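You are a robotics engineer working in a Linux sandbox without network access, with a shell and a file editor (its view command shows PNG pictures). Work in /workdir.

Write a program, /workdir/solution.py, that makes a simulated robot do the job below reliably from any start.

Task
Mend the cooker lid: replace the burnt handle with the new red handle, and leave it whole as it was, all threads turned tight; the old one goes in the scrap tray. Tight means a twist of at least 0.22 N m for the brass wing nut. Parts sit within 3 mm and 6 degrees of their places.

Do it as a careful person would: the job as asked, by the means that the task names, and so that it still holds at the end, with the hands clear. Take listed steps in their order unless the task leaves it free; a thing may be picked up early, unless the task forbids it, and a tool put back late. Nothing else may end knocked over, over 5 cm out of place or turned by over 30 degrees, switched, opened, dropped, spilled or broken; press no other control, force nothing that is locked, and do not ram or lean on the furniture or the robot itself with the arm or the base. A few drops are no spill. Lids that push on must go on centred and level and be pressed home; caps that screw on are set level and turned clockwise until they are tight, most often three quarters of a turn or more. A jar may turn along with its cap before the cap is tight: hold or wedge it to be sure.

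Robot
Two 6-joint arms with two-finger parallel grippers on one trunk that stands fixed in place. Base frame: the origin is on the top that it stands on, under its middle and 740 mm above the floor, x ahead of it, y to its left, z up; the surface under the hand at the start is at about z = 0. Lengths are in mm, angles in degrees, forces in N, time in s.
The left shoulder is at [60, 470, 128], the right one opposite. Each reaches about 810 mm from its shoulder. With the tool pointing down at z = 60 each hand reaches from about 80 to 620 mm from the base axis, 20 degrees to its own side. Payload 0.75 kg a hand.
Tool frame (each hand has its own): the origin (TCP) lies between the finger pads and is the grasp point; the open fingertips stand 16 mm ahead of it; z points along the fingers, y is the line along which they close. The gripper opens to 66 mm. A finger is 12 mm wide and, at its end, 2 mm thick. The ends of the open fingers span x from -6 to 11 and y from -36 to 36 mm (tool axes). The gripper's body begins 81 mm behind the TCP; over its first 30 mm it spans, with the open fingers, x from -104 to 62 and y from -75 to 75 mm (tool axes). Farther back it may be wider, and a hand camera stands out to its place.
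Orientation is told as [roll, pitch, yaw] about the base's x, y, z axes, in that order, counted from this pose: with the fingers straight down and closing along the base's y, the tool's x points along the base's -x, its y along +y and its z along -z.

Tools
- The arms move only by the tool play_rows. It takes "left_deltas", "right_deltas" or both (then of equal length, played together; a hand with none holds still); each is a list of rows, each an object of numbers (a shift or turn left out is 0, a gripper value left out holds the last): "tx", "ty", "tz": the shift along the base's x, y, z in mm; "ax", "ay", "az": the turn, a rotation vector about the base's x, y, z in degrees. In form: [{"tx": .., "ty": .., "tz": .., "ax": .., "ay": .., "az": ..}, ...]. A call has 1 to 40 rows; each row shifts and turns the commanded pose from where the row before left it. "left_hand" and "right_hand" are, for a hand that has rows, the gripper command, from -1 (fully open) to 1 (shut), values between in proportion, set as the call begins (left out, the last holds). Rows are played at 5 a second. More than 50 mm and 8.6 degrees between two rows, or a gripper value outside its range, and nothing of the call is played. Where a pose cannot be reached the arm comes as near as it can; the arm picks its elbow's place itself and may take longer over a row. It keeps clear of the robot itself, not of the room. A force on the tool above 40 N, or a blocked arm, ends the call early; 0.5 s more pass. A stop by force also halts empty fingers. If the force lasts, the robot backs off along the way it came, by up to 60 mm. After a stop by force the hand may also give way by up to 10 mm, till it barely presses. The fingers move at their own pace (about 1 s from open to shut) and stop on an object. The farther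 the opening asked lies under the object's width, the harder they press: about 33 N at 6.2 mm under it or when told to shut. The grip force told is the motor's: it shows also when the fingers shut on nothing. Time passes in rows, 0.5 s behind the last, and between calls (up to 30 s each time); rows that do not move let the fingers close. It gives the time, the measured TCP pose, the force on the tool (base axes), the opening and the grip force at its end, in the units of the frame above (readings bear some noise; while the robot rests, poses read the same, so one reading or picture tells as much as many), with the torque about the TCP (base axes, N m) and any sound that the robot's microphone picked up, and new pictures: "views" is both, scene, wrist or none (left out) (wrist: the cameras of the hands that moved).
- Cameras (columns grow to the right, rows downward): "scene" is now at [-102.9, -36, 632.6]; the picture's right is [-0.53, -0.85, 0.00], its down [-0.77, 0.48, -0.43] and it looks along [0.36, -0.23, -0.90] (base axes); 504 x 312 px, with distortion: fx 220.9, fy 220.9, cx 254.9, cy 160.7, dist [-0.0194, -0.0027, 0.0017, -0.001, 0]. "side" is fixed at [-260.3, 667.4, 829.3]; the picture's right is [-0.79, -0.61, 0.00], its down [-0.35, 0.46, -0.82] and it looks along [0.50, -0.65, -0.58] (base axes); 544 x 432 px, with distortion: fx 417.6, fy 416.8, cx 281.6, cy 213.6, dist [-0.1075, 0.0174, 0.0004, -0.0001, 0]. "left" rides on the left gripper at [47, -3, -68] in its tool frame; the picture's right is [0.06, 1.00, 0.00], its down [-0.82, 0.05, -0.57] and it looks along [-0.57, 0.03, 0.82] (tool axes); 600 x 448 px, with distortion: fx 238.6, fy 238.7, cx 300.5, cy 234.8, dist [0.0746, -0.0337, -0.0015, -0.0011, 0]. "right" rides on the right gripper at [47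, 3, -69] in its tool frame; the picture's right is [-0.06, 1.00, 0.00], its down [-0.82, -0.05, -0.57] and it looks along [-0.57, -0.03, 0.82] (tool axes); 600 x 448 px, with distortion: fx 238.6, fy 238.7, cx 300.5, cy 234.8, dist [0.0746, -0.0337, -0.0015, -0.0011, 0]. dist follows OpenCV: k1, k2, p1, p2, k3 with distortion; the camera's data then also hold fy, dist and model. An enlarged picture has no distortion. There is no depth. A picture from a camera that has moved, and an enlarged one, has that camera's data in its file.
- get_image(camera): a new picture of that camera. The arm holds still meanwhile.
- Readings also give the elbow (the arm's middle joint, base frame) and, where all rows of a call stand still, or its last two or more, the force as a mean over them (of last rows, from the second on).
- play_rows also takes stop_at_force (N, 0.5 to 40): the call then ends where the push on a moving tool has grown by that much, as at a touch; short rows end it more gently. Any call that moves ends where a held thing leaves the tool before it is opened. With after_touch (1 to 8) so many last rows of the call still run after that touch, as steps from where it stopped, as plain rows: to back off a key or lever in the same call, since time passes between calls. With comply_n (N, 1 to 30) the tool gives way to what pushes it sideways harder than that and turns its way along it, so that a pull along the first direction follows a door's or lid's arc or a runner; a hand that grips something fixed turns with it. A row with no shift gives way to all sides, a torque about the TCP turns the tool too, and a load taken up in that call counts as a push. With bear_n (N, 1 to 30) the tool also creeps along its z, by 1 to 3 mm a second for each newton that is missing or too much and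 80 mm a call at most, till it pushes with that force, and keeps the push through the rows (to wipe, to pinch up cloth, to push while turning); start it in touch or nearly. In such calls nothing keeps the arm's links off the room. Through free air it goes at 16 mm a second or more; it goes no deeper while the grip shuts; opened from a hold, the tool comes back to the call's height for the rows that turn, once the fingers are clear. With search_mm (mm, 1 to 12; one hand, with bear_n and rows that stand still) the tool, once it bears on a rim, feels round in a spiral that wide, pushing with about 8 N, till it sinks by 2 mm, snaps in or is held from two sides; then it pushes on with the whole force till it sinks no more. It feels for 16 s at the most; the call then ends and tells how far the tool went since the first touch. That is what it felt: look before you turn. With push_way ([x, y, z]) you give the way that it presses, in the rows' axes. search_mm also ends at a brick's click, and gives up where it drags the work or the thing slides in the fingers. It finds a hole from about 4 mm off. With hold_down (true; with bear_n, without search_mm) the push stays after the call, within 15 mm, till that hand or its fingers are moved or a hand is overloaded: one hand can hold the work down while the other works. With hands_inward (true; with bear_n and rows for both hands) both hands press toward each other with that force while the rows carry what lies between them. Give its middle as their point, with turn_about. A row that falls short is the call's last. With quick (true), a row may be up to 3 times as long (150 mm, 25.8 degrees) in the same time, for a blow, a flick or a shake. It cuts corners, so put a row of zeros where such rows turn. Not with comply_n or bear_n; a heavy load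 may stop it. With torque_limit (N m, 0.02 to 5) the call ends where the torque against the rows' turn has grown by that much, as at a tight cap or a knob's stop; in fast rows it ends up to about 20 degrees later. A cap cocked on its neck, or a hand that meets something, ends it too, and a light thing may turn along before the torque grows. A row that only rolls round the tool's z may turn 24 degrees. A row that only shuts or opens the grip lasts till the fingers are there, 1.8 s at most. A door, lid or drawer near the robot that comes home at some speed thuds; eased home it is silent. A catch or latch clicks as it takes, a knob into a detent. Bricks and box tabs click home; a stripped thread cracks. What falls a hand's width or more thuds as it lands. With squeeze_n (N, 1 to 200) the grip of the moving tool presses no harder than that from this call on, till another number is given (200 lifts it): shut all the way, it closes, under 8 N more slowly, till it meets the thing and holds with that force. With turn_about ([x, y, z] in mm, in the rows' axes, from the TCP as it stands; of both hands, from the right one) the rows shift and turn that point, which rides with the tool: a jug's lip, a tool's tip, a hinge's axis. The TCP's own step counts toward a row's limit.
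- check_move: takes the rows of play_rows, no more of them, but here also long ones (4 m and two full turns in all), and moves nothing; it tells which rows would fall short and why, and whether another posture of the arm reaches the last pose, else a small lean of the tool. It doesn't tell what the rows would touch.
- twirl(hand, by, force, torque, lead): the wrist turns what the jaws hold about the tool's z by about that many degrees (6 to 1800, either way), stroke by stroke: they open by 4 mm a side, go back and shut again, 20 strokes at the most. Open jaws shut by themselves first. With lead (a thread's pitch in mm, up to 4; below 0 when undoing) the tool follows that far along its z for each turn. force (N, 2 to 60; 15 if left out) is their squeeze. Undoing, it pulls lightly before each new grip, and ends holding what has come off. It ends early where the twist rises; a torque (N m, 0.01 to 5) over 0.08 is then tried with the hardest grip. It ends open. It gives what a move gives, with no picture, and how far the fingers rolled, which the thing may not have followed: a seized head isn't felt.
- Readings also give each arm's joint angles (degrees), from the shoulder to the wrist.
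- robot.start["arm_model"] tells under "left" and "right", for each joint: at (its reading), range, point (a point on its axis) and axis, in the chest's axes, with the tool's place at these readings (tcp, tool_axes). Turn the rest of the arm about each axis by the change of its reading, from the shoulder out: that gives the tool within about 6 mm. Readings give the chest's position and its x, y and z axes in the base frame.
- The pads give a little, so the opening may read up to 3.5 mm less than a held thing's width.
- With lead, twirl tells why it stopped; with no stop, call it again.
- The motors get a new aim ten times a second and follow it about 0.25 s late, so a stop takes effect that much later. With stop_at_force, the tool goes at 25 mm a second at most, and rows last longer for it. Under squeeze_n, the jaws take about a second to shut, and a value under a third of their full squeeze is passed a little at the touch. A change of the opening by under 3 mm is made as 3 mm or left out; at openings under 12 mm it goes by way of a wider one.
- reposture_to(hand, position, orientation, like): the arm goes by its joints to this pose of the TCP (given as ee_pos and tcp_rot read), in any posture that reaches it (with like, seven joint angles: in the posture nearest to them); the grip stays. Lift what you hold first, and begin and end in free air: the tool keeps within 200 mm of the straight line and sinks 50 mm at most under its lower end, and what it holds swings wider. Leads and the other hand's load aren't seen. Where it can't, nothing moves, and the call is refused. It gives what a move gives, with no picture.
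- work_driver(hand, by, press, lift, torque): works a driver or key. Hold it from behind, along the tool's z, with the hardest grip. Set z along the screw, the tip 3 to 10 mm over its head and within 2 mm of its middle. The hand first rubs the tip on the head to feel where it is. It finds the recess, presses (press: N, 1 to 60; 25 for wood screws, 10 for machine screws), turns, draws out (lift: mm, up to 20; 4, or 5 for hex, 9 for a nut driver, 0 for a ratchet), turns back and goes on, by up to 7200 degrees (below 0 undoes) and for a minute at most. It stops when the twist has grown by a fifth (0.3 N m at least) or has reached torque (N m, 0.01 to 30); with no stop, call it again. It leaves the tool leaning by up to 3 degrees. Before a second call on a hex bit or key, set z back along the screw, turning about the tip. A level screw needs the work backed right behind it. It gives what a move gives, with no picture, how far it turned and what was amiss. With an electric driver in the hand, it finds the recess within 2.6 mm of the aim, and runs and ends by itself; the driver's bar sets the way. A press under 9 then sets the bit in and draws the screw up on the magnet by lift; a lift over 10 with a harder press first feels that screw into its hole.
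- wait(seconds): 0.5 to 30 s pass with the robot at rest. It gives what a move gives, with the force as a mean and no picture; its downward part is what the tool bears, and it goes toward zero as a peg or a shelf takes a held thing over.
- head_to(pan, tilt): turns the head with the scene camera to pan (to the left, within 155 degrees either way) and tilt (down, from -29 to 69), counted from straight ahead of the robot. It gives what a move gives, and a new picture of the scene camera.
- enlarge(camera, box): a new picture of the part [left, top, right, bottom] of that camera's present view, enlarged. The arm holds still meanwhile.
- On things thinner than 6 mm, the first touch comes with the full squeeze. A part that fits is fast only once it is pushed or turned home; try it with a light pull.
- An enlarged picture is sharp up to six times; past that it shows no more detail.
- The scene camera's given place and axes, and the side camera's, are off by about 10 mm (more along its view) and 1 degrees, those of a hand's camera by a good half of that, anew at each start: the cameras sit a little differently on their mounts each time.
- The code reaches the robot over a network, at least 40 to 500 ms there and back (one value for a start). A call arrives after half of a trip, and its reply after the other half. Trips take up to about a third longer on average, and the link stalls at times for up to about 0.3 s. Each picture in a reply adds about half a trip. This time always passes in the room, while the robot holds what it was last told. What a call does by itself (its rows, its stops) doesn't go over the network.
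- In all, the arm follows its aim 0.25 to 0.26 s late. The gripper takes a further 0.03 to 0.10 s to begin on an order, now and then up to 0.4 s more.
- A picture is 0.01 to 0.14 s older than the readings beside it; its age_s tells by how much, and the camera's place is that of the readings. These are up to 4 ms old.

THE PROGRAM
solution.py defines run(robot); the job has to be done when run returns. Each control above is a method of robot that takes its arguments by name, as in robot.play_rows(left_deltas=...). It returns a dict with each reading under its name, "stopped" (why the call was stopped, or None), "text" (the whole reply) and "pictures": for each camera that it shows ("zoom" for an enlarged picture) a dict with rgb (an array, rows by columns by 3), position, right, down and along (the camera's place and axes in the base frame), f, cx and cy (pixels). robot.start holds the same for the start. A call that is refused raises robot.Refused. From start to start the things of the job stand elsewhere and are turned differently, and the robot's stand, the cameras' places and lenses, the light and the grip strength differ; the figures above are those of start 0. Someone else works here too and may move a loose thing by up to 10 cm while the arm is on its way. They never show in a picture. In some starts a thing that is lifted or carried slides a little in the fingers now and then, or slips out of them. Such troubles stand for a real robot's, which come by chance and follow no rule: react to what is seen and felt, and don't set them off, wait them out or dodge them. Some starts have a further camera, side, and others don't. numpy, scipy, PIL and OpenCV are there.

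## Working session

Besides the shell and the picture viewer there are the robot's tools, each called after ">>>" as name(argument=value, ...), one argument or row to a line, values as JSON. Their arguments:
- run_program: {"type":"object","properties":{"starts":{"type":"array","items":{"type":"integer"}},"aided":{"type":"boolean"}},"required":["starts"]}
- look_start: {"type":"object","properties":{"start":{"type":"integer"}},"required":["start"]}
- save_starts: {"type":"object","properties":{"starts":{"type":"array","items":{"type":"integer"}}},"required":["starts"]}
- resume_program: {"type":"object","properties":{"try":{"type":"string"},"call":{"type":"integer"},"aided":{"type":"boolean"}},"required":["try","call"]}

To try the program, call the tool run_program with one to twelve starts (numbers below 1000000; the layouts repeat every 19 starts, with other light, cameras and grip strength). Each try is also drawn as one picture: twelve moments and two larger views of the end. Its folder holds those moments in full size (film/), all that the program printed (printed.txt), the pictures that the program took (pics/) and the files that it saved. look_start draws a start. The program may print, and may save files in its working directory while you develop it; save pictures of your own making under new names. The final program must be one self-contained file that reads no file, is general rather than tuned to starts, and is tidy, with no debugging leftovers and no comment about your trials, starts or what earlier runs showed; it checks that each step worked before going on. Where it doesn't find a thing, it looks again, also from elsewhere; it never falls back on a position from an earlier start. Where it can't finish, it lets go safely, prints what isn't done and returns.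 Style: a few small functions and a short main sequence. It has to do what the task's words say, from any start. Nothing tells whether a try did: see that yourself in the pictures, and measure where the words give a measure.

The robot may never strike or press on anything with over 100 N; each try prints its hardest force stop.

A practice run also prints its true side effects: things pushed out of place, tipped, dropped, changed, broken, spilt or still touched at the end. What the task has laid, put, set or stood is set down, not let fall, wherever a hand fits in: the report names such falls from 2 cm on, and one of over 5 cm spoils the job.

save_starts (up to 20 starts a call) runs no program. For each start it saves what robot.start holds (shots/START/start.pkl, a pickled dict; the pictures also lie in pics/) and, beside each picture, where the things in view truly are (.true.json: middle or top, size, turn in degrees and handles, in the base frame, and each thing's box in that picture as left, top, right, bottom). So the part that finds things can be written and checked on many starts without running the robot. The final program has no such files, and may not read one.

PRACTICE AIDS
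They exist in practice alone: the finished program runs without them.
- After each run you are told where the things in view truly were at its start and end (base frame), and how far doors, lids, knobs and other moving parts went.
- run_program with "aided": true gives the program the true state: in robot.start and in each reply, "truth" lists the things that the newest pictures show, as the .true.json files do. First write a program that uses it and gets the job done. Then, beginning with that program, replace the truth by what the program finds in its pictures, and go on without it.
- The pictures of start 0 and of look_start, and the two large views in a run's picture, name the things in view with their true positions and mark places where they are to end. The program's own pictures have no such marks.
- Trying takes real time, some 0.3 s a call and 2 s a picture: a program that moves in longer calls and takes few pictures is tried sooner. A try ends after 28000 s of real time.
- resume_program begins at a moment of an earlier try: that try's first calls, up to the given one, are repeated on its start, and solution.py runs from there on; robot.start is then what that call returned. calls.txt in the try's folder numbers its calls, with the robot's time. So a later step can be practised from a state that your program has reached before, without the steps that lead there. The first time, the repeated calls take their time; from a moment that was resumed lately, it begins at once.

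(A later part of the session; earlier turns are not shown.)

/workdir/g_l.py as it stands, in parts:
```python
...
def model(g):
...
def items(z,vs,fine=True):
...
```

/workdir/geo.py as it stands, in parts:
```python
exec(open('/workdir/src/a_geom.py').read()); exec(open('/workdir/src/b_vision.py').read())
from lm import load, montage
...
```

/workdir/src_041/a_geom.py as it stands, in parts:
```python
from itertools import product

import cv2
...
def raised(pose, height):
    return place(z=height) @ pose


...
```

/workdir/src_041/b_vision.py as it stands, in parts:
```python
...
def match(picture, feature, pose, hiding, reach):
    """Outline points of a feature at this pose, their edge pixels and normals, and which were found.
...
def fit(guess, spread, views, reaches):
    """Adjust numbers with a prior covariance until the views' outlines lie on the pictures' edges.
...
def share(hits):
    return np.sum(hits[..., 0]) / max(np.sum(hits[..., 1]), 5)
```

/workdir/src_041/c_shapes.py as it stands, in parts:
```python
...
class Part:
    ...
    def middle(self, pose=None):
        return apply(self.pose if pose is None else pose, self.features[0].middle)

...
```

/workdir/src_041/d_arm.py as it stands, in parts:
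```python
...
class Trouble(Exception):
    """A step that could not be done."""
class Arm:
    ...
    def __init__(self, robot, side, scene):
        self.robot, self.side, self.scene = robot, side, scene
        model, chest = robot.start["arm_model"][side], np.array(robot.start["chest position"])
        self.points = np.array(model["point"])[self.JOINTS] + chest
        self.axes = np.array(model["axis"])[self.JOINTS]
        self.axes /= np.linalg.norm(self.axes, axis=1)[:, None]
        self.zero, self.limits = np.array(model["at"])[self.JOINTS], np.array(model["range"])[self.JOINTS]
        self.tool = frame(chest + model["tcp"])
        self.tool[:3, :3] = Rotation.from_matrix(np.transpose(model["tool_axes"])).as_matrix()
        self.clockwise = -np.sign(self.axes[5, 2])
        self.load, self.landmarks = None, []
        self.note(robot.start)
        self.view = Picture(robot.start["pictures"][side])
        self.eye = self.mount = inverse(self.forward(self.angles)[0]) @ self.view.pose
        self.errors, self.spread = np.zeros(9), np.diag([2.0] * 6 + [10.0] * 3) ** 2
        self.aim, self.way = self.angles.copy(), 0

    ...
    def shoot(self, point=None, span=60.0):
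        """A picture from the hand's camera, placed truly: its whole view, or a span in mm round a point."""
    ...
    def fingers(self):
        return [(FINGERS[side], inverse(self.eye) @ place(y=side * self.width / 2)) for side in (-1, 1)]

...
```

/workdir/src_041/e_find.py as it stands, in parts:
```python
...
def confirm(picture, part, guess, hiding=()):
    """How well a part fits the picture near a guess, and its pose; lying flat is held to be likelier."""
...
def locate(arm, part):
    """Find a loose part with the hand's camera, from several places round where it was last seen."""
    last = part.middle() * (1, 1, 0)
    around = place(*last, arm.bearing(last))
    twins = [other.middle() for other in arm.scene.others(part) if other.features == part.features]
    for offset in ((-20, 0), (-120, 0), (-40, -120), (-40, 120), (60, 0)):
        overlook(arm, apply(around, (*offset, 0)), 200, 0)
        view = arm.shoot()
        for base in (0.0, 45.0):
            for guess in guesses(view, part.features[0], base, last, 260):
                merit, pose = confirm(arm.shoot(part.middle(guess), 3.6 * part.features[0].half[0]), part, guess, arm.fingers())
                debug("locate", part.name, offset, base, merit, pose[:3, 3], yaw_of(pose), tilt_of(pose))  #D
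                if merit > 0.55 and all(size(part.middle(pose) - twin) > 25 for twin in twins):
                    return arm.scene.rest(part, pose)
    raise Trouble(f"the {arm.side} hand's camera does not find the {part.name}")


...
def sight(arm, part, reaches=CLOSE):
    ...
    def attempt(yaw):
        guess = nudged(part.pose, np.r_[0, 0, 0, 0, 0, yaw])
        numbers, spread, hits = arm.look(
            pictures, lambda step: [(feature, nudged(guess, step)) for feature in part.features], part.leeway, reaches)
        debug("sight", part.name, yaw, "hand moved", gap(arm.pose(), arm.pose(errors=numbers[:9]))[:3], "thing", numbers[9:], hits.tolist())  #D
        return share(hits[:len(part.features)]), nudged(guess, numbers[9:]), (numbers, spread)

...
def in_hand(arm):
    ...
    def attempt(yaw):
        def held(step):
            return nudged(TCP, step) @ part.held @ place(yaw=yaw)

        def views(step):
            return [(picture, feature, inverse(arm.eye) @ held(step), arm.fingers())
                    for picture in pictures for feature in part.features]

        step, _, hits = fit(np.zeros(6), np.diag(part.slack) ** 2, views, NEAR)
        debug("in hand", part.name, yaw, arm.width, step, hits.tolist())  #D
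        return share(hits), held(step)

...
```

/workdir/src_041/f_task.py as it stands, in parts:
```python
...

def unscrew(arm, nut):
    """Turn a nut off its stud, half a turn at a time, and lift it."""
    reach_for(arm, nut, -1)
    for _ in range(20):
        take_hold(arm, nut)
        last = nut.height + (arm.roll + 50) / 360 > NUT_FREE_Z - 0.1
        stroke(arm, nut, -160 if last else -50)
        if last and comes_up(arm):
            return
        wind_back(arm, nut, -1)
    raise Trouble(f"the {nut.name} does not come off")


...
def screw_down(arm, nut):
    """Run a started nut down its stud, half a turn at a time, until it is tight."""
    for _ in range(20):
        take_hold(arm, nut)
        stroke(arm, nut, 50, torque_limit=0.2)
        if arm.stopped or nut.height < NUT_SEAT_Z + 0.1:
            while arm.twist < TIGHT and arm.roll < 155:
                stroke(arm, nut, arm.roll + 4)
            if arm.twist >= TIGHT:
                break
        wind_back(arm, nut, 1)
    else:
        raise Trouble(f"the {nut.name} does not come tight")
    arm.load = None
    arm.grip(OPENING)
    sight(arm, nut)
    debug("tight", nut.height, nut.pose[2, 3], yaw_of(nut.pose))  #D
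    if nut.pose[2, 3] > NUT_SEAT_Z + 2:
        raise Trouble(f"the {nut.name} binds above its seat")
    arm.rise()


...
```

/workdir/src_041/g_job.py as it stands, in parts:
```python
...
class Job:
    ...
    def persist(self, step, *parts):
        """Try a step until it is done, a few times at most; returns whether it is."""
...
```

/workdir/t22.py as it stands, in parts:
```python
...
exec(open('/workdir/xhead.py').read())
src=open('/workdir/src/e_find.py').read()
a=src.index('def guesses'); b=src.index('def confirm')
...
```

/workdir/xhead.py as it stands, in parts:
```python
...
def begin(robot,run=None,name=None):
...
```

```bash
cd /workdir; for s in 54 56 57; do echo "== $s"; grep -v "sank\|settled" runs/041_start$s/dbg.txt | grep -B4 -A12 "TROUBLE the .* handle" | cut -c1-170 | awk '!seen[$0]++'; done; for s in 48 51 56; do echo "== $s"; grep -A8 "TROUBLE the .* nut" runs/041_start$s/dbg.txt | cut -c1-190; done
```

```text
== 54
#406 sight burnt handle 0 hand moved [1.31 2.11 0.39] thing [-0. -0. -0. -0. -0. -0.] [[147, 154], [65, 90], [31, 36], [9, 14], [3, 4], [14, 14], [15, 16]]
#411 sight burnt handle 0 hand moved [-0.04  0.17  0.46] thing [-0. -0. -0. -0. -0. -0.] [[150, 152], [89, 117], [28, 36], [21, 28], [0, 0], [12, 20], [13, 20]]
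#413 gripped burnt handle 50.0 width 29.2 [ 0.06  0.35  1.12 -0.36  0.05 -0.2 ]
#414 stopped stopped in row 11 (right hand): the held thing left the tool; the commanded pose is now the measured one
#414 TROUBLE the burnt handle has slipped out of the fingers
#415 truth [([143.0, -164.0, 8.0], 110.0, 0), ([271.0, 187.0, 24.0], 34.0, 0), ([270.0, -45.0, 24.0], 146.0, 0), ([350.0, -52.0, 58.0], -90.0, 0), ([293.0, -283.0, 15.0],
#424 lock on (0, 0) [[67, 82], [18, 18], [7, 14], [1, 14], [0, 0], [14, 14]] [ 1.33  0.83 -0.76 -3.87  3.04  1.29  1.1   9.05 -0.35]
#431 locate scrap tray (-20, 0) 0.0 0.99 [ 287.59 -276.31   -0.92] 95.47 0.35
#434 sight scrap tray 0 hand moved [-1.61 -0.08  0.96] thing [-1.83  0.01 -0.    0.    0.    0.11] [[154, 160], [45, 52], [0, 0], [0, 0], [0, 14], [0, 0], [9, 14]]
#441 locate burnt handle (-20, 0) 0.0 -0.01 [268.54 101.28   0.  ] 85.0 0.0
#442 locate burnt handle (-20, 0) 0.0 0.0 [612.69  41.25  33.62] -147.52 25.23
#443 locate burnt handle (-20, 0) 0.0 0.38 [356.16 101.97 -14.94] -89.92 0.38
#444 locate burnt handle (-20, 0) 45.0 -0.01 [268.54  63.6   45.  ] 85.0 0.0
#445 locate burnt handle (-20, 0) 45.0 0.04 [592.03  21.11  54.94] -150.52 8.08
#446 locate burnt handle (-20, 0) 45.0 0.92 [341.9   33.74  50.52] -89.84 0.95
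#446 grip (75, 0) 0.0
#453 sight burnt handle 0 hand moved [ 0.99  0.31 -0.08] thing [ 0.72  0.11 -0.44 -0.92  0.38 -0.53] [[150, 156], [70, 91], [32, 36], [9, 14], [2, 4], [11, 14], [16, 16]]
== 56
#456 sight red handle 0 hand moved [-0.93 -2.17  0.26] thing [ 0.43 -0.98  0.    0.    0.   -0.53] [[150, 150], [91, 96], [50, 81], [12, 18], [6, 14], [0, 0], [12, 28], [
#458 gripped red handle -0.0 width 27.0 [ 0.81 -0.54  0.01 -0.37 -0.37 -0.14]
#462 in hand red handle 0 27.0 [ 0.42 -0.83 -0.28 -0.02 -0.03 -0.07] [[89, 93], [42, 48], [60, 60], [48, 48]]
#463 stopped stopped in row 7 (right hand): the held thing left the tool; the commanded pose is now the measured one
#463 TROUBLE the red handle has slipped out of the fingers
#464 truth [([192.0, -236.0, 8.0], -87.0, 0), ([421.0, 333.0, 24.0], -34.0, 0), ([271.0, 105.0, 24.0], -34.0, 0), ([412.0, -80.0, 12.0], -55.0, 0), ([415.0, -77.0, 15.0],
#472 lock on (0, 0) [[80, 93], [18, 18], [3, 14], [0, 14], [6, 6], [13, 14]] [  0.14  -0.37  -0.64   3.65   0.11   1.49  -5.71 -23.29  -1.15]
#479 locate red handle (-20, 0) 0.0 0.98 [ 175.57 -176.63   -0.09] -85.54 1.69
#479 grip (105, 25) 3.5
#486 sight red handle 0 hand moved [-2.11 -1.04 -1.41] thing [ 0.4  -0.59  0.    0.    0.    0.11] [[151, 151], [96, 96], [39, 50], [6, 18], [6, 14], [0, 0], [0, 14], [0,
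#491 sight red handle 0 hand moved [-0.23 -0.56 -0.18] thing [ 0.88 -0.13  0.    0.    0.   -0.31] [[153, 153], [91, 96], [51, 83], [13, 18], [6, 14], [0, 0], [13, 28], [
#493 gripped red handle 0.0 width 27.0 [-0.41 -0.44 -0.78 -0.38  0.37  0.01]
#497 in hand red handle 0 27.0 [ 0.29  0.47  0.13  0.   -0.04  0.24] [[90, 93], [40, 48], [60, 60], [47, 48]]
#507 in hand red handle 0 26.4 [ 2.37 -0.22  0.53  1.74  2.01  0.56] [[32, 88], [13, 48], [15, 58], [7, 48]]
#507 TROUBLE the red handle is not in the hand as it should be
#508 truth [([355.0, 92.0, 90.0], -90.0, 6), ([421.0, 333.0, 24.0], -34.0, 0), ([271.0, 105.0, 24.0], -34.0, 0), ([412.0, -80.0, 12.0], -55.0, 0), ([415.0, -77.0, 15.0], 
#552 lock on (0, 0) [[82, 95], [18, 18], [3, 14], [0, 14], [10, 12], [13, 14]] [  0.08  -0.4   -0.39   3.7   -0.16   1.39  -5.79 -22.9   -0.58]
#559 locate red handle (-20, 0) 0.0 0.95 [ 196.98 -120.49   -0.19] -82.63 1.99
#559 grip (105, 25) 3.5
#566 sight red handle 0 hand moved [-1.99 -0.83 -1.22] thing [ 0.83 -1.84  0.    0.    0.   -0.25] [[151, 151], [95, 96], [36, 49], [15, 18], [6, 14], [0, 0], [4, 14], [0
#571 sight red handle 0 hand moved [0.73 0.04 0.17] thing [0.98 0.28 0.   0.   0.   0.08] [[153, 153], [90, 96], [63, 84], [12, 18], [6, 14], [0, 0], [14, 28], [0, 0]]
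#573 gripped red handle 0.0 width 26.9 [-0.52  0.96  2.    0.24 -0.25  0.19]
#577 in hand red handle 0 26.9 [-0.26  0.38  0.14  0.18 -0.14 -0.22] [[89, 92], [46, 48], [60, 60], [48, 48]]
#587 in hand red handle 0 26.9 [ 0.01  0.01 -0.03  0.01  0.07 -0.02] [[90, 92], [42, 48], [60, 60], [47, 48]]
#589 bearings: hand moved [ 2.12  0.34  0.04  0.33  0.   -0.49] [[39, 43], [2, 2], [0, 0], [0, 0], [11, 14], [12, 14]]
#599 bearings: hand moved [ 0.22  0.2   0.    0.03  0.   -0.06] [[40, 43], [8, 8], [0, 0], [0, 0], [12, 14], [14, 14]]
#616 in hand red handle 0 26.7 [ 2.32  0.08 -0.49  0.41 -0.75 -0.05] [[80, 90], [43, 48], [58, 58], [48, 48]]
== 57
#397 sight burnt handle 0 hand moved [ 2.2  -0.56  1.64] thing [-0. -0. -0. -0. -0. -0.] [[158, 159], [80, 93], [33, 36], [0, 0], [11, 14], [14, 14], [16, 20]]
#403 sight burnt handle 0 hand moved [-0.47  0.35  0.19] thing [ 0. -0.  0. -0.  0. -0.] [[154, 154], [87, 111], [31, 36], [1, 4], [23, 28], [12, 18], [14, 20]]
#405 gripped burnt handle 50.0 width 29.1 [-0.29 -0.08  1.48 -0.28 -0.04 -0.  ]
#406 stopped stopped in row 9 (right hand): the held thing left the tool; the commanded pose is now the measured one
#406 TROUBLE the burnt handle has slipped out of the fingers
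#407 truth [([64.0, -147.0, 8.0], -57.0, 0), ([172.0, -146.0, 24.0], 146.0, 0), ([326.0, -145.0, 24.0], 34.0, 0), ([250.0, -151.0, 58.0], -90.0, 0), ([331.0, -407.0, 15.0
#416 lock on (0, 0) [[66, 68], [18, 18], [14, 14], [13, 14], [0, 0], [14, 14]] [-1.49 -0.37 -0.63  3.46  2.08 -0.28  9.29 -7.62 -1.4 ]
#423 locate scrap tray (-20, 0) 0.0 0.97 [ 337.15 -410.99    1.53] 98.71 0.95
#426 sight scrap tray 0 hand moved [-0.02 -0.13 -0.71] thing [-0.65 -0.01 -0.    0.   -0.   -0.03] [[169, 174], [0, 17], [0, 0], [0, 0], [0, 0], [0, 0], [0, 14]]
#433 locate burnt handle (-20, 0) 0.0 -0.01 [200.34 -33.75   0.  ] 85.0 0.0
#434 locate burnt handle (-20, 0) 0.0 0.88 [254.84 -79.42  48.64] -90.26 0.3
#434 grip (75, 0) 0.0
#441 sight burnt handle 0 hand moved [-1.04  0.26  0.27] thing [ 0.36 -0.52  1.25  0.   -0.07  0.1 ] [[155, 158], [75, 88], [33, 36], [5, 6], [11, 14], [14, 15], [12, 14]
#446 sight burnt handle 0 hand moved [-0.36  0.21  0.16] thing [ 0.03 -0.29  0.13  0.14  0.23  0.02] [[153, 153], [88, 111], [31, 36], [0, 0], [21, 28], [12, 18], [12, 20
#448 gripped burnt handle 50.02 width 29.4 [-0.23  0.3   0.27 -0.72 -0.19 -0.44]
#452 in hand burnt handle 0 29.4 [-0.25  0.07 -0.01 -0.33  0.23  0.03] [[72, 81], [61, 72]]
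#459 sight scrap tray 0 hand moved [ 0.02 -3.17 -1.24] thing [-1.34 -4.59 -0.    0.    0.    0.13] [[60, 60], [51, 62], [16, 18], [4, 14], [8, 14], [0, 0], [14, 14]]
== 48
#690 TROUBLE the outer wing nut is not where it should be
#691 truth [([300.0, -2.0, 58.0], -90.0, 0), ([300.0, 75.0, 76.0], 104.0, 0), ([381.0, 205.0, 24.0], -38.0, 0), ([360.0, -258.0, 12.0], -86.0, 0), ([361.0, -255.0, 15.0], -86.0, 0)]
#700 lock on (0, 0) [[65, 70], [18, 18], [0, 0], [14, 14], [14, 14], [14, 14]] [-2.17 -1.2   1.33  5.27 -0.64  2.52 18.47 -3.18 -0.42]
#707 locate outer wing nut (-20, 0) 0.0 0.94 [318.35  71.04  64.68] 104.09 0.86
#708 locate outer wing nut (-20, 0) 0.0 0.73 [397.85 203.49  15.45] 142.69 0.37
#708 room -2.96
#715 sight outer wing nut 0 hand moved [ 1.73 -0.07 -2.87] thing [ 2.03 -0.26  0.    0.   -0.    0.14] [[125, 159], [13, 13], [0, 0], [0, 0], [14, 14], [0, 0], [0, 0]]
#715 settled 0 [-0.61  0.93  4.21 -0.17 -0.12  0.47]
#719 sight outer wing nut 0 hand moved [-0.16  0.33  0.16] thing [ 0.19 -0.03  0.    0.   -0.    0.19] [[126, 162], [12, 12], [0, 0], [0, 0], [14, 14], [0, 0], [0, 0]]
== 51
#528 TROUBLE the inner wing nut is not where it should be
#529 truth [([301.0, -2.0, 58.0], -90.0, 0), ([381.0, 206.0, 24.0], -37.0, 0), ([221.0, 238.0, 24.0], 34.0, 0), ([443.0, -269.0, 12.0], -90.0, 0), ([441.0, -267.0, 15.0], -90.0, 0)]
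#538 lock on (0, 0) [[65, 69], [18, 18], [0, 0], [11, 14], [14, 14], [14, 14]] [-0.9  -0.38 -0.17  1.78 -1.84 -0.72 -6.8  10.19 -2.84]
#545 locate inner wing nut (-20, 0) 0.0 0.68 [383.19 218.94  14.28] 144.14 0.34
#545 room -2.47
#552 sight inner wing nut 0 hand moved [ 1.69  1.24 -2.24] thing [ 1.09  0.5   0.   -0.    0.   -0.29] [[131, 163], [13, 13], [0, 0], [0, 0], [14, 14], [0, 0], [0, 0]]
#552 settled 0 [-0.62  0.27  1.16  0.25 -0.19 -0.23]
#556 sight inner wing nut 0 hand moved [-0.46 -0.28  0.92] thing [-0.42 -0.2  -0.   -0.   -0.   -0.14] [[124, 163], [11, 11], [0, 0], [0, 0], [12, 14], [0, 0], [0, 0]]
#559 settled 3 [ 0.67 -0.38  0.03 -0.14 -0.45  0.23]
== 56
#636 TROUBLE the inner wing nut is not where it should be
#637 truth [([349.0, 97.0, 58.0], -90.0, 0), ([441.0, 310.0, 24.0], -36.0, 0), ([271.0, 105.0, 24.0], -34.0, 0), ([412.0, -80.0, 12.0], -55.0, 0), ([415.0, -77.0, 15.0], -55.0, 0)]
#646 lock on (0, 0) [[71, 76], [16, 16], [0, 0], [14, 14], [14, 14], [14, 14]] [ -0.61   0.12  -0.99  -0.08   1.37  -1.76 -17.59 -16.4   -3.56]
#653 locate inner wing nut (-20, 0) 0.0 0.83 [424.47 297.89  17.07] 144.79 0.17
#653 room 4.3
#660 sight inner wing nut 0 hand moved [-0.89 -0.14 -1.83] thing [-0.49 -0.04  0.   -0.    0.   -0.01] [[127, 153], [20, 21], [0, 0], [0, 0], [14, 14], [0, 0], [0, 0]]
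#661 settled 1 [ 0.49 -0.03 -0.31 -0.17 -0.23 -0.23]
#665 sight inner wing nut 0 hand moved [-0.51 -0.14  0.47] thing [ 0.07 -0.22 -0.    0.    0.   -0.22] [[109, 148], [14, 16], [0, 0], [0, 0], [8, 14], [0, 0], [0, 0]]
#667 settled 2 [ 0.15 -0.01  0.27 -0.2   0.12  0.03]
```

```bash
cd /workdir; cat > summ.py <<'E'
import sys,glob,re,ast,numpy as np
for run in sys.argv[1:]:
  for d in sorted(glob.glob(f'runs/{int(run):03d}_start*'),key=lambda s:int(s.split('start')[1])):
    T=open(d+'/dbg.txt').read().splitlines()
    on=sum(' on stud ' in l for l in T); holes=sum(' holes ' in l for l in T)
    best={}
    for l in T:
        m=re.match(r'#(\d+) (sight|in hand) (.*?) (-?\d+) .*(\[\[.*\]\])',l)
        if m:
            h=np.array(ast.literal_eval(m[5])); n=(2 if 'red' in m[3] else 1)
            if m[2]=='sight': h=h[:n]
            k=(m[1],m[2],m[3]); best[k]=max(best.get(k,0),h[:,0].sum()/max(5,h[:,1].sum()))
    low=sorted((round(v,2),k[0],k[1][0],k[2].split()[0]) for k,v in best.items() if v>0.2)[:2]
    tw=[]
    for i,l in enumerate(T):
        if ' tight ' in l:
            s=[x for x in T[:i] if ' stroke ' in x]; tw.append((float(s[-1].split('twist')[1].split()[0]),float(np.median([float(x.split('twist')[1].split()[0]) for x in s[-12:-4]])),l.split()[2:4]))
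    cal=[round(sum(a for a,b in h)/sum(b for a,b in h),2) for h in [ast.literal_eval(l[l.index('[['):]) for l in T if 'calibrated' in l]]
    sv=[l.split()[-6:][0] for l in T if ' survey ' in l]
    print(d[5:],'stud',on,'holes',holes,'tr',sum('TROUBLE' in l for l in T),'cal',cal,'lock',sum('lock on' in l for l in T),'sv',len(sv),' '.join('%.2f@%s%s%s'%x for x in low),' '.join('%.2f/%.2f/%s/%s'%(a,b,*c) for a,b,c in tw))
E
python3 summ.py 41
```

```text
041_start46 stud 2 holes 1 tr 0 cal [0.75, 0.7] lock 2 sv 3 0.64@229souter 0.67@128sinner 0.47/0.06/66.11/66.51 0.47/0.05/66.06/66.65
041_start47 stud 2 holes 1 tr 0 cal [0.72, 0.72] lock 2 sv 3 0.62@95sinner 0.63@45sinner 0.51/0.09/66.01/66.92 0.48/0.04/66.06/66.05
041_start48 stud 2 holes 1 tr 1 cal [0.74, 0.66] lock 4 sv 3 0.49@732iouter 0.56@725iouter 0.52/0.06/66.11/66.9 0.49/0.03/66.07/67.07
041_start49 stud 2 holes 1 tr 0 cal [0.68, 0.69] lock 2 sv 3 0.61@233souter 0.65@739souter 0.49/0.06/66.13/66.64 0.48/0.04/66.12/66.25
041_start50 stud 2 holes 2 tr 0 cal [0.74] lock 1 sv 3 0.65@126sinner 0.67@337souter 0.51/0.04/66.1/67.01 0.48/0.05/66.07/66.29
041_start51 stud 2 holes 1 tr 1 cal [0.75, 0.61] lock 3 sv 3 0.55@564iinner 0.58@571iinner 0.49/0.03/66.09/66.35 0.49/0.04/66.05/66.89
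041_start52 stud 2 holes 1 tr 0 cal [0.75, 0.66] lock 2 sv 3 0.61@672sinner 0.63@68sinner 0.49/0.05/66.11/66.6 0.48/0.06/66.07/66.26
041_start53 stud 2 holes 1 tr 0 cal [0.69] lock 1 sv 3 0.62@303souter 0.63@164sinner 0.47/0.05/66.1/67.01 0.58/0.05/66.13/66.49
041_start54 stud 2 holes 1 tr 1 cal [0.76, 0.7] lock 3 sv 3 0.61@69sinner 0.63@78sinner 0.49/0.03/66.1/66.44 0.48/0.05/66.06/66.11
041_start55 stud 2 holes 1 tr 0 cal [0.71, 0.68] lock 2 sv 3 0.62@748souter 0.68@49sinner 0.47/0.04/66.12/66.55 0.47/0.08/66.04/67.16
041_start56 stud 2 holes 1 tr 3 cal [0.74, 0.71] lock 5 sv 3 0.28@507ired 0.65@228souter 0.47/0.04/66.12/66.45 0.49/0.04/66.01/66.78
041_start57 stud 2 holes 1 tr 1 cal [0.74] lock 2 sv 3 0.67@59sinner 0.69@148sinner 0.46/0.05/66.12/66.97 0.52/0.07/66.13/66.38
```

```bash
cd /workdir; grep -B26 -A3 " holes " runs/041_start50/dbg.txt | cut -c1-150 | head -64
```

```text
#436 sank 0.3 -0.5
#437 sank 0.2 3.6
#438 sank -0.0 5.9
#442 sight burnt handle 0 hand moved [ 0.05 -0.21 -0.19] thing [ 0.57  0.49 -0.23  0.18 -1.24  0.03] [[142, 151], [31, 32], [0, 0], [0, 0], [0, 0], [0
#442 set down burnt handle [ 479.82 -251.23    4.47] -84.44 0.48
#443 in tray [94.86 15.93 16.  ]
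#443 KEPT 4 call 443 t 677.0
#451 locate red handle (-20, 0) 0.0 0.98 [ 185.43 -255.54    1.63] 125.77 1.16
#451 grip (75, 0) 0.0
#458 sight red handle 0 hand moved [ 0.07  0.44 -1.04] thing [-0.45 -0.26  0.   -0.   -0.    0.24] [[136, 136], [87, 96], [0, 0], [0, 0], [0, 0], [0, 
#458 settled 0 [ 0.02 -0.41  0.82 -0.14  0.06  0.22]
#462 sight red handle 0 hand moved [-0.08  0.35  0.4 ] thing [-0.43  0.1  -0.   -0.   -0.   -0.1 ] [[134, 134], [90, 96], [0, 0], [0, 0], [0, 0], [0, 
#465 settled 3 [ 0.47 -0.46  0.54  0.04 -0.48 -0.37]
#466 gripped red handle 0.0 width 29.1 [-0.26  0.56 -0.54 -0.04  0.48  0.47]
#470 in hand red handle 0 29.1 [-0.31 -0.13  0.18 -0.32 -0.03 -0.12] [[77, 78], [48, 48], [53, 56], [42, 48]]
#480 in hand red handle 0 29.1 [ 0.03  0.08  0.01  0.21 -0.04  0.02] [[75, 78], [48, 48], [54, 56], [47, 48]]
#482 bearings: hand moved [-2.42  0.21  0.08 -0.23  0.15 -0.16] [[42, 42], [14, 14], [0, 0], [0, 0], [12, 14], [13, 14]]
#487 settled 5 [-0.39  0.11 -0.2   0.29  0.48  0.03]
#489 bearings: hand moved [-0.34 -0.14  0.13 -0.03  0.03 -0.02] [[45, 45], [12, 12], [0, 0], [0, 0], [11, 14], [12, 14]]
#491 settled 2 [-0.14 -0.01 -0.05  0.44  0.15  0.36]
#492 sank 0.9 0.6
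#493 sank 2.21 1.1
#494 sank 0.79 1.7
#495 sank 0.2 2.5
#496 sank 0.59 5.3
#499 in hand red handle 0 29.1 [ 0.16  0.02 -0.06  0.11 -0.92 -0.11] [[76, 78], [48, 48], [53, 56], [46, 48]]
#499 holes [-0.32  1.46 23.9  59.68  1.31 23.72]
#506 in hand red handle 0 29.1 [ 0.01 -0.01 -0.    0.02 -0.01  0.  ] [[76, 78], [48, 48], [53, 56], [45, 48]]
#508 bearings: hand moved [ 0.16 -0.03 -0.03  0.01 -0.05  0.01] [[45, 45], [12, 12], [0, 0], [0, 0], [11, 14], [13, 14]]
#509 settled 1 [-0.4   0.09 -0.8   0.04 -0.46 -0.19]
#511 bearings: hand moved [-0.11 -0.12  0.2  -0.02 -0.01  0.01] [[42, 43], [15, 15], [0, 0], [0, 0], [11, 14], [12, 14]]
#517 settled 6 [ 0.22  0.26 -0.29  0.37 -0.73 -0.09]
#518 sank 2.59 -0.8
#519 sank 1.1 -0.7
#520 sank 1.89 0.7
#521 sank 0.9 0.0
#522 sank 3.49 0.5
#525 in hand red handle 0 29.1 [-0.02  0.01  0.05  0.04 -0.06  0.  ] [[77, 78], [48, 48], [55, 56], [46, 48]]
#525 holes [-0.22 -1.54 17.42 59.77 -1.67 18.3 ]
#526 lowered [-0.9  -0.42 12.12 -0.    0.19 -0.14] -1.0
#527 lowered [-0.03  0.39  5.2   0.    0.09  0.14] 0.3
#528 sank 2.2 -0.8
```

```bash
cd /workdir; cat build.py; python3 - <<'E'
def sub(f,a,b):
    s=open(f).read(); assert s.count(a)==1,(f,a,s.count(a)); open(f,'w').write(s.replace(a,b))
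sub('src/b_vision.py','''    return np.sum(hits[..., 0]) / max(np.sum(hits[..., 1]), 5)
''','''    """The part of the outline points in sight that lie on an edge."""
    return np.sum(hits[..., 0]) / max(np.sum(hits[..., 1]), 5)


def merit_of(hits):
    """How well a thing fits, from the hits of its features; it is poor if any one of them is amiss."""
    return np.prod([share(row) for row in hits]) ** (1 / len(hits))
''')
sub('src/e_find.py','return share(hits[:len(part.features)]), nudged','return merit_of(hits[:len(part.features)]), nudged')
sub('src/e_find.py','''                    for picture in pictures for feature in part.features]

        step, _, hits = fit(np.zeros(6), np.diag(part.slack)''','''                    for feature in part.features for picture in pictures]

        step, _, hits = fit(np.zeros(6), np.diag(part.slack)''')
sub('src/e_find.py','return share(hits), held(step)','return merit_of(hits.reshape(-1, len(pictures), 2)), held(step)')
sub('src/f_task.py','''        raise Trouble(f"the {nut.name} binds above its seat")''','''        unscrew(arm, nut)
        raise Trouble(f"the {nut.name} bound above its seat and is off again")''')
E
grep -h "sight red\|in hand red" runs/04[01]*/dbg.txt runs/036*/dbg.txt | python3 -c "
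import sys,ast,numpy as np
o=[]
for l in sys.stdin:
    h=np.array(ast.literal_eval(l[l.index('[['):]))
    h=h[:2] if 'sight' in l else h[:2]+h[2:]
    o.append((round(float(np.sqrt(np.prod(h[:,0]/np.maximum(h[:,1],5)))),2),l.split()[1],h.tolist()))
print(sorted(o)[:10],len(o))"
```

```text
import glob,sys,re
parts=[open(f).read() for f in sorted(glob.glob('/workdir/src/[a-z]_*.py'))]
text='\n\n\n'.join('\n'.join(l for l in p.strip('\n').split('\n') if not l.rstrip().endswith('#D')) for p in parts)+'\n'
assert 'debug' not in text and 'truth' not in text
open(sys.argv[1] if len(sys.argv)>1 else '/workdir/solution.py','w').write(text)
compile(text,'solution.py','exec'); print(len(text.split('\n')),'lines')
[(0.26, 'in', [[47, 146], [20, 96]]), (0.51, 'sight', [[141, 141], [25, 96]]), (0.57, 'sight', [[129, 133], [32, 96]]), (0.58, 'sight', [[135, 136], [33, 96]]), (0.6, 'sight', [[131, 134], [35, 96]]), (0.6, 'sight', [[140, 140], [35, 96]]), (0.63, 'sight', [[131, 134], [39, 96]]), (0.64, 'sight', [[140, 142], [40, 96]]), (0.65, 'sight', [[132, 132], [41, 96]]), (0.65, 'sight', [[137, 137], [41, 96]])] 114
```

```bash
cd /workdir; python3 - <<'E'
def sub(f,a,b):
    s=open(f).read(); assert s.count(a)==1,(f,a,s.count(a)); open(f,'w').write(s.replace(a,b))
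sub('src/b_vision.py','''it is poor if any one of them is amiss."""
    return np.prod([share(row) for row in hits]) ** (1 / len(hits))
''','''it is poor if one of them is hardly found."""
    return min(share(hits), *(0.3 + share(row) for row in hits))
''')
sub('src/e_find.py','''                merit, pose = confirm(arm.shoot(part.middle(guess), 3.6 * part.features[0].half[0]), part, guess, arm.fingers())
''','''                close_up = arm.shoot(part.middle(guess), 3.6 * part.features[0].half[0])
                merit, pose = confirm(close_up, part, guess, arm.fingers())
''')
sub('src/a_geom.py','from itertools import product\n','''"""Mend the cooker lid: wing nuts off, burnt handle into the scrap tray, red handle on, wing nuts tight.

Things are found by fitting the outlines of their shapes to pictures. The arms are soft and their readings
are off, so every look through a hand's camera also corrects where that hand is thought to be.
The steps and the main sequence are at the end of the file.
"""
from itertools import product
''')
E
python3 build.py; awk 'length>120' solution.py; cat > lint.py <<'E'
import ast,collections,re
s=open('/workdir/solution.py').read(); t=ast.parse(s)
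words=collections.Counter(re.findall(r'[A-Za-z_]\w*',s))
for n in ast.walk(t):
    names=[]
    if isinstance(n,(ast.FunctionDef,ast.ClassDef)): names=[n.name]
    if isinstance(n,ast.Name) and isinstance(n.ctx,ast.Store): names=[n.id]
    if isinstance(n,ast.Attribute) and isinstance(n.ctx,ast.Store): names=[n.attr]
    for x in names:
        if words[x]<2: print('unused',x,n.lineno)
    if isinstance(n,ast.FunctionDef):
        st={m.id for m in ast.walk(n) if isinstance(m,ast.Name) and isinstance(m.ctx,ast.Store)}|{a.arg for a in n.args.args}
        ld={m.id for m in ast.walk(n) if isinstance(m,ast.Name) and isinstance(m.ctx,ast.Load)}
        for x in st-ld-{'_','self'}: print('local unused',x,n.name)
        if n.end_lineno-n.lineno>27: print('long',n.name,n.end_lineno-n.lineno)
E
python3 lint.py; tail -32 solution.py
```

```text
1276 lines
unused run 1261
unused limits 405
        self.clear()
        for arm in self.arms.values():
            arm.park()

    def persist(self, step, *parts):
        """Try a step until it is done, a few times at most; returns whether it is."""
        for attempt in range(ATTEMPTS):
            try:
                if attempt:
                    self.clear()
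                step(*parts)
                return True
            except (Trouble, self.robot.Refused) as trouble:
                print(f"Trouble: {trouble}.")
        return False


def run(robot):
    job = Job(robot)
    old, new, (inner, outer) = job.scene.old, job.scene.new, job.scene.nuts
    steps = [("find the parts", job.look_around),
             ("take off the inner nut", job.take_off, inner),
             ("take off the outer nut", job.take_off, outer),
             ("lay the burnt handle in the scrap tray", job.scrap, old),
             ("fit the red handle", job.fit, new),
             ("screw the inner nut tight", job.put_on, inner),
             ("screw the outer nut tight", job.put_on, outer)]
    while steps and job.persist(*steps[0][1:]):
        steps.pop(0)
    job.persist(job.finish)
    if steps:
        print("Not done: " + "; ".join(step[0] for step in steps) + ".")
```

```bash
cd /workdir; python3 - <<'E'
def sub(f,a,b):
    s=open(f).read(); assert s.count(a)==1,(f,a,s.count(a)); open(f,'w').write(s.replace(a,b))
sub('src/d_arm.py','self.zero, self.limits = np.array(model["at"])[self.JOINTS], np.array(model["range"])[self.JOINTS]','self.zero = np.array(model["at"])[self.JOINTS]')
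E
cat > solution.py <<'E'
exec(open('/workdir/xhead.py').read())
plain=debug; fired=[]
def run(robot):
    global debug
    job=begin(robot,'036_start40','6'); nut=job.scene.nuts[1]
    def debug(*a):
        plain(*a)
        if a[0]=='tight' and not fired: fired.append(1); nut.pose=raised(nut.pose,2.2)
    print(job.persist(job.put_on,nut), job.persist(job.finish))
E
```

```text
(no output)
```

>>> resume_program(
  try="036_start40",
  call=727,
  aided=true,
)

```text
start 40: the program ran to its end; ended at 2096 s after 609 calls; force stops 0; side effects: none; picture: runs/042_start40/film.png
truly, at the start (base frame, mm): red handle middle [104.0, -109.0, 8.0], turned 108.0 degrees; brass wing nut middle [350.0, 75.0, 76.0], turned -90.0 degrees; brass wing nut middle [350.0, 15.0, 76.0], turned -90.0 degrees; burnt handle middle [350.0, -2.0, 58.0], turned -90.0 degrees; scrap top [342.0, -208.0, 4.0], turned 120.0 degrees; scrap tray middle [342.0, -208.0, 15.0], turned 120.0 degrees; leaflet middle [632.0, 61.0, 133.0], turned -96.0 degrees
truly, at the end (base frame, mm): red handle middle [349.0, -1.0, 58.0], turned -90.0 degrees; brass wing nut middle [350.0, 75.0, 76.0], turned 86.0 degrees; brass wing nut middle [350.0, 15.0, 76.0], turned 73.0 degrees; burnt handle middle [342.0, -208.0, 12.0], turned -60.0 degrees; scrap top [342.0, -208.0, 4.0], turned 120.0 degrees; scrap tray middle [342.0, -208.0, 15.0], turned 120.0 degrees
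Trouble: the outer wing nut bound above its seat and is off again.
Trouble: the fingers miss the outer wing nut.
True True
```

```bash
cd /workdir; grep -v sank runs/042_start40/dbg.txt | grep -B14 -A8 "TROUBLE the fingers" | cut -c1-190; grep -A14 " tight " runs/042_start40/dbg.txt | grep "tight\|stroke" | cut -c1-120
```

```text
#1243 settled 3 [-0.38  0.51  1.7  -0.07 -0.19  0.07]
#1244 gripped outer wing nut 68.13 width 12.7 [ 0.48  0.2  -2.12  0.13  0.38  0.03]
#1245 stroke -131.07 49.66 height 67.12 twist 0.06 width 12.7
#1252 sight outer wing nut 0 hand moved [-0.24 -0.06  0.14] thing [-0.   -0.    0.01  0.   -0.    0.91] [[106, 150], [52, 70], [5, 5], [0, 0], [12, 14], [11, 14], [11, 14]]
#1258 settled 6 [ 0.05 -0.53  0.26  0.01 -0.2  -0.11]
#1259 gripped outer wing nut 67.63 width 12.7 [ 0.45  0.93 -0.15  0.09  0.17  0.21]
#1260 stroke -131.41 49.34 height 66.62 twist 0.06 width 12.7
#1266 sight outer wing nut 0 hand moved [ 0.15  0.03 -0.12] thing [-0.   -0.   -0.15 -0.    0.   -0.02] [[105, 148], [54, 70], [4, 4], [0, 0], [9, 14], [12, 14], [11, 14]]
#1268 settled 2 [ 0.78 -0.16 -0.85 -0.63 -0.7  -0.1 ]
#1269 gripped outer wing nut 66.98 width 12.7 [ 0.11 -0.04 -0.24  0.49  0.54 -0.21]
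#1270 stroke -130.29 49.1 height 66.12 twist 0.16 width 12.0
#1277 sight outer wing nut 0 hand moved [-0.28 -0.18  0.21] thing [ 0.   -0.    0.03  0.    0.   22.84] [[94, 148], [51, 70], [5, 5], [0, 0], [10, 14], [10, 14], [12, 14]]
#1280 settled 3 [-0.54  0.25  1.15 -0.39 -0.32 -0.23]
#1281 gripped outer wing nut 66.51 width 29.6 [-0.16  0.58 -3.35  0.72  0.58 -1.27]
#1281 TROUBLE the fingers miss the outer wing nut
#1282 truth [([349.0, -1.0, 58.0], -90.0, 0), ([350.0, 75.0, 76.0], 86.0, 0), ([350.0, 15.0, 76.0], 96.0, 0), ([342.0, -208.0, 12.0], -60.0, 0), ([342.0, -208.0, 15.0], 120.0, 0)]
#1291 lock on (0, 0) [[67, 71], [16, 16], [0, 0], [14, 14], [14, 14], [14, 14]] [ 0.66 -0.18  0.59 -2.55 -0.39 -1.09  2.93 -8.34 -0.39]
#1297 sight outer wing nut 0 hand moved [ 0.85  1.01 -0.98] thing [-0.   -0.    0.38  0.    0.    0.59] [[105, 156], [61, 79], [18, 18], [9, 14], [0, 0], [13, 14], [14, 14]]
#1304 sight outer wing nut 0 hand moved [-0.17  0.17 -0.32] thing [-0.   -0.   -0.14  0.    0.   -0.16] [[114, 158], [68, 79], [18, 18], [7, 14], [0, 0], [14, 14], [14, 14]]
#1312 sight outer wing nut 0 hand moved [-0.17 -0.11  0.09] thing [-0.   -0.    0.13  0.    0.   -0.02] [[110, 156], [60, 73], [18, 18], [9, 14], [0, 0], [14, 14], [14, 14]]
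#1312 settled 0 [-0.84 -0.86 -0.68  0.1  -0.01 -0.15]
#1316 sight outer wing nut 0 hand moved [ 0.36  0.16 -0.11] thing [ 0.   -0.   -0.33  0.   -0.    0.1 ] [[90, 148], [48, 70], [18, 18], [8, 14], [0, 0], [11, 14], [11, 14]]
#1317 settled 1 [-0.41  0.08  0.33 -0.51 -0.17 -0.4 ]
#912 tight 66.04 66.66 75.91
#941 stroke 45.86 -49.91 height 66.3 twist -0.04 width 12.0
#951 stroke 153.61 -49.49 height 66.8 twist -0.03 width 12.7
#1328 tight 65.99 66.69 73.01
```

```bash
cd /workdir; python3 build.py; python3 lint.py; cp solution.py final_043.py; cp -r src src_043; grep -n "open(\|exec(\|truth\|debug" solution.py
```

```text
1276 lines
unused run 1261
```

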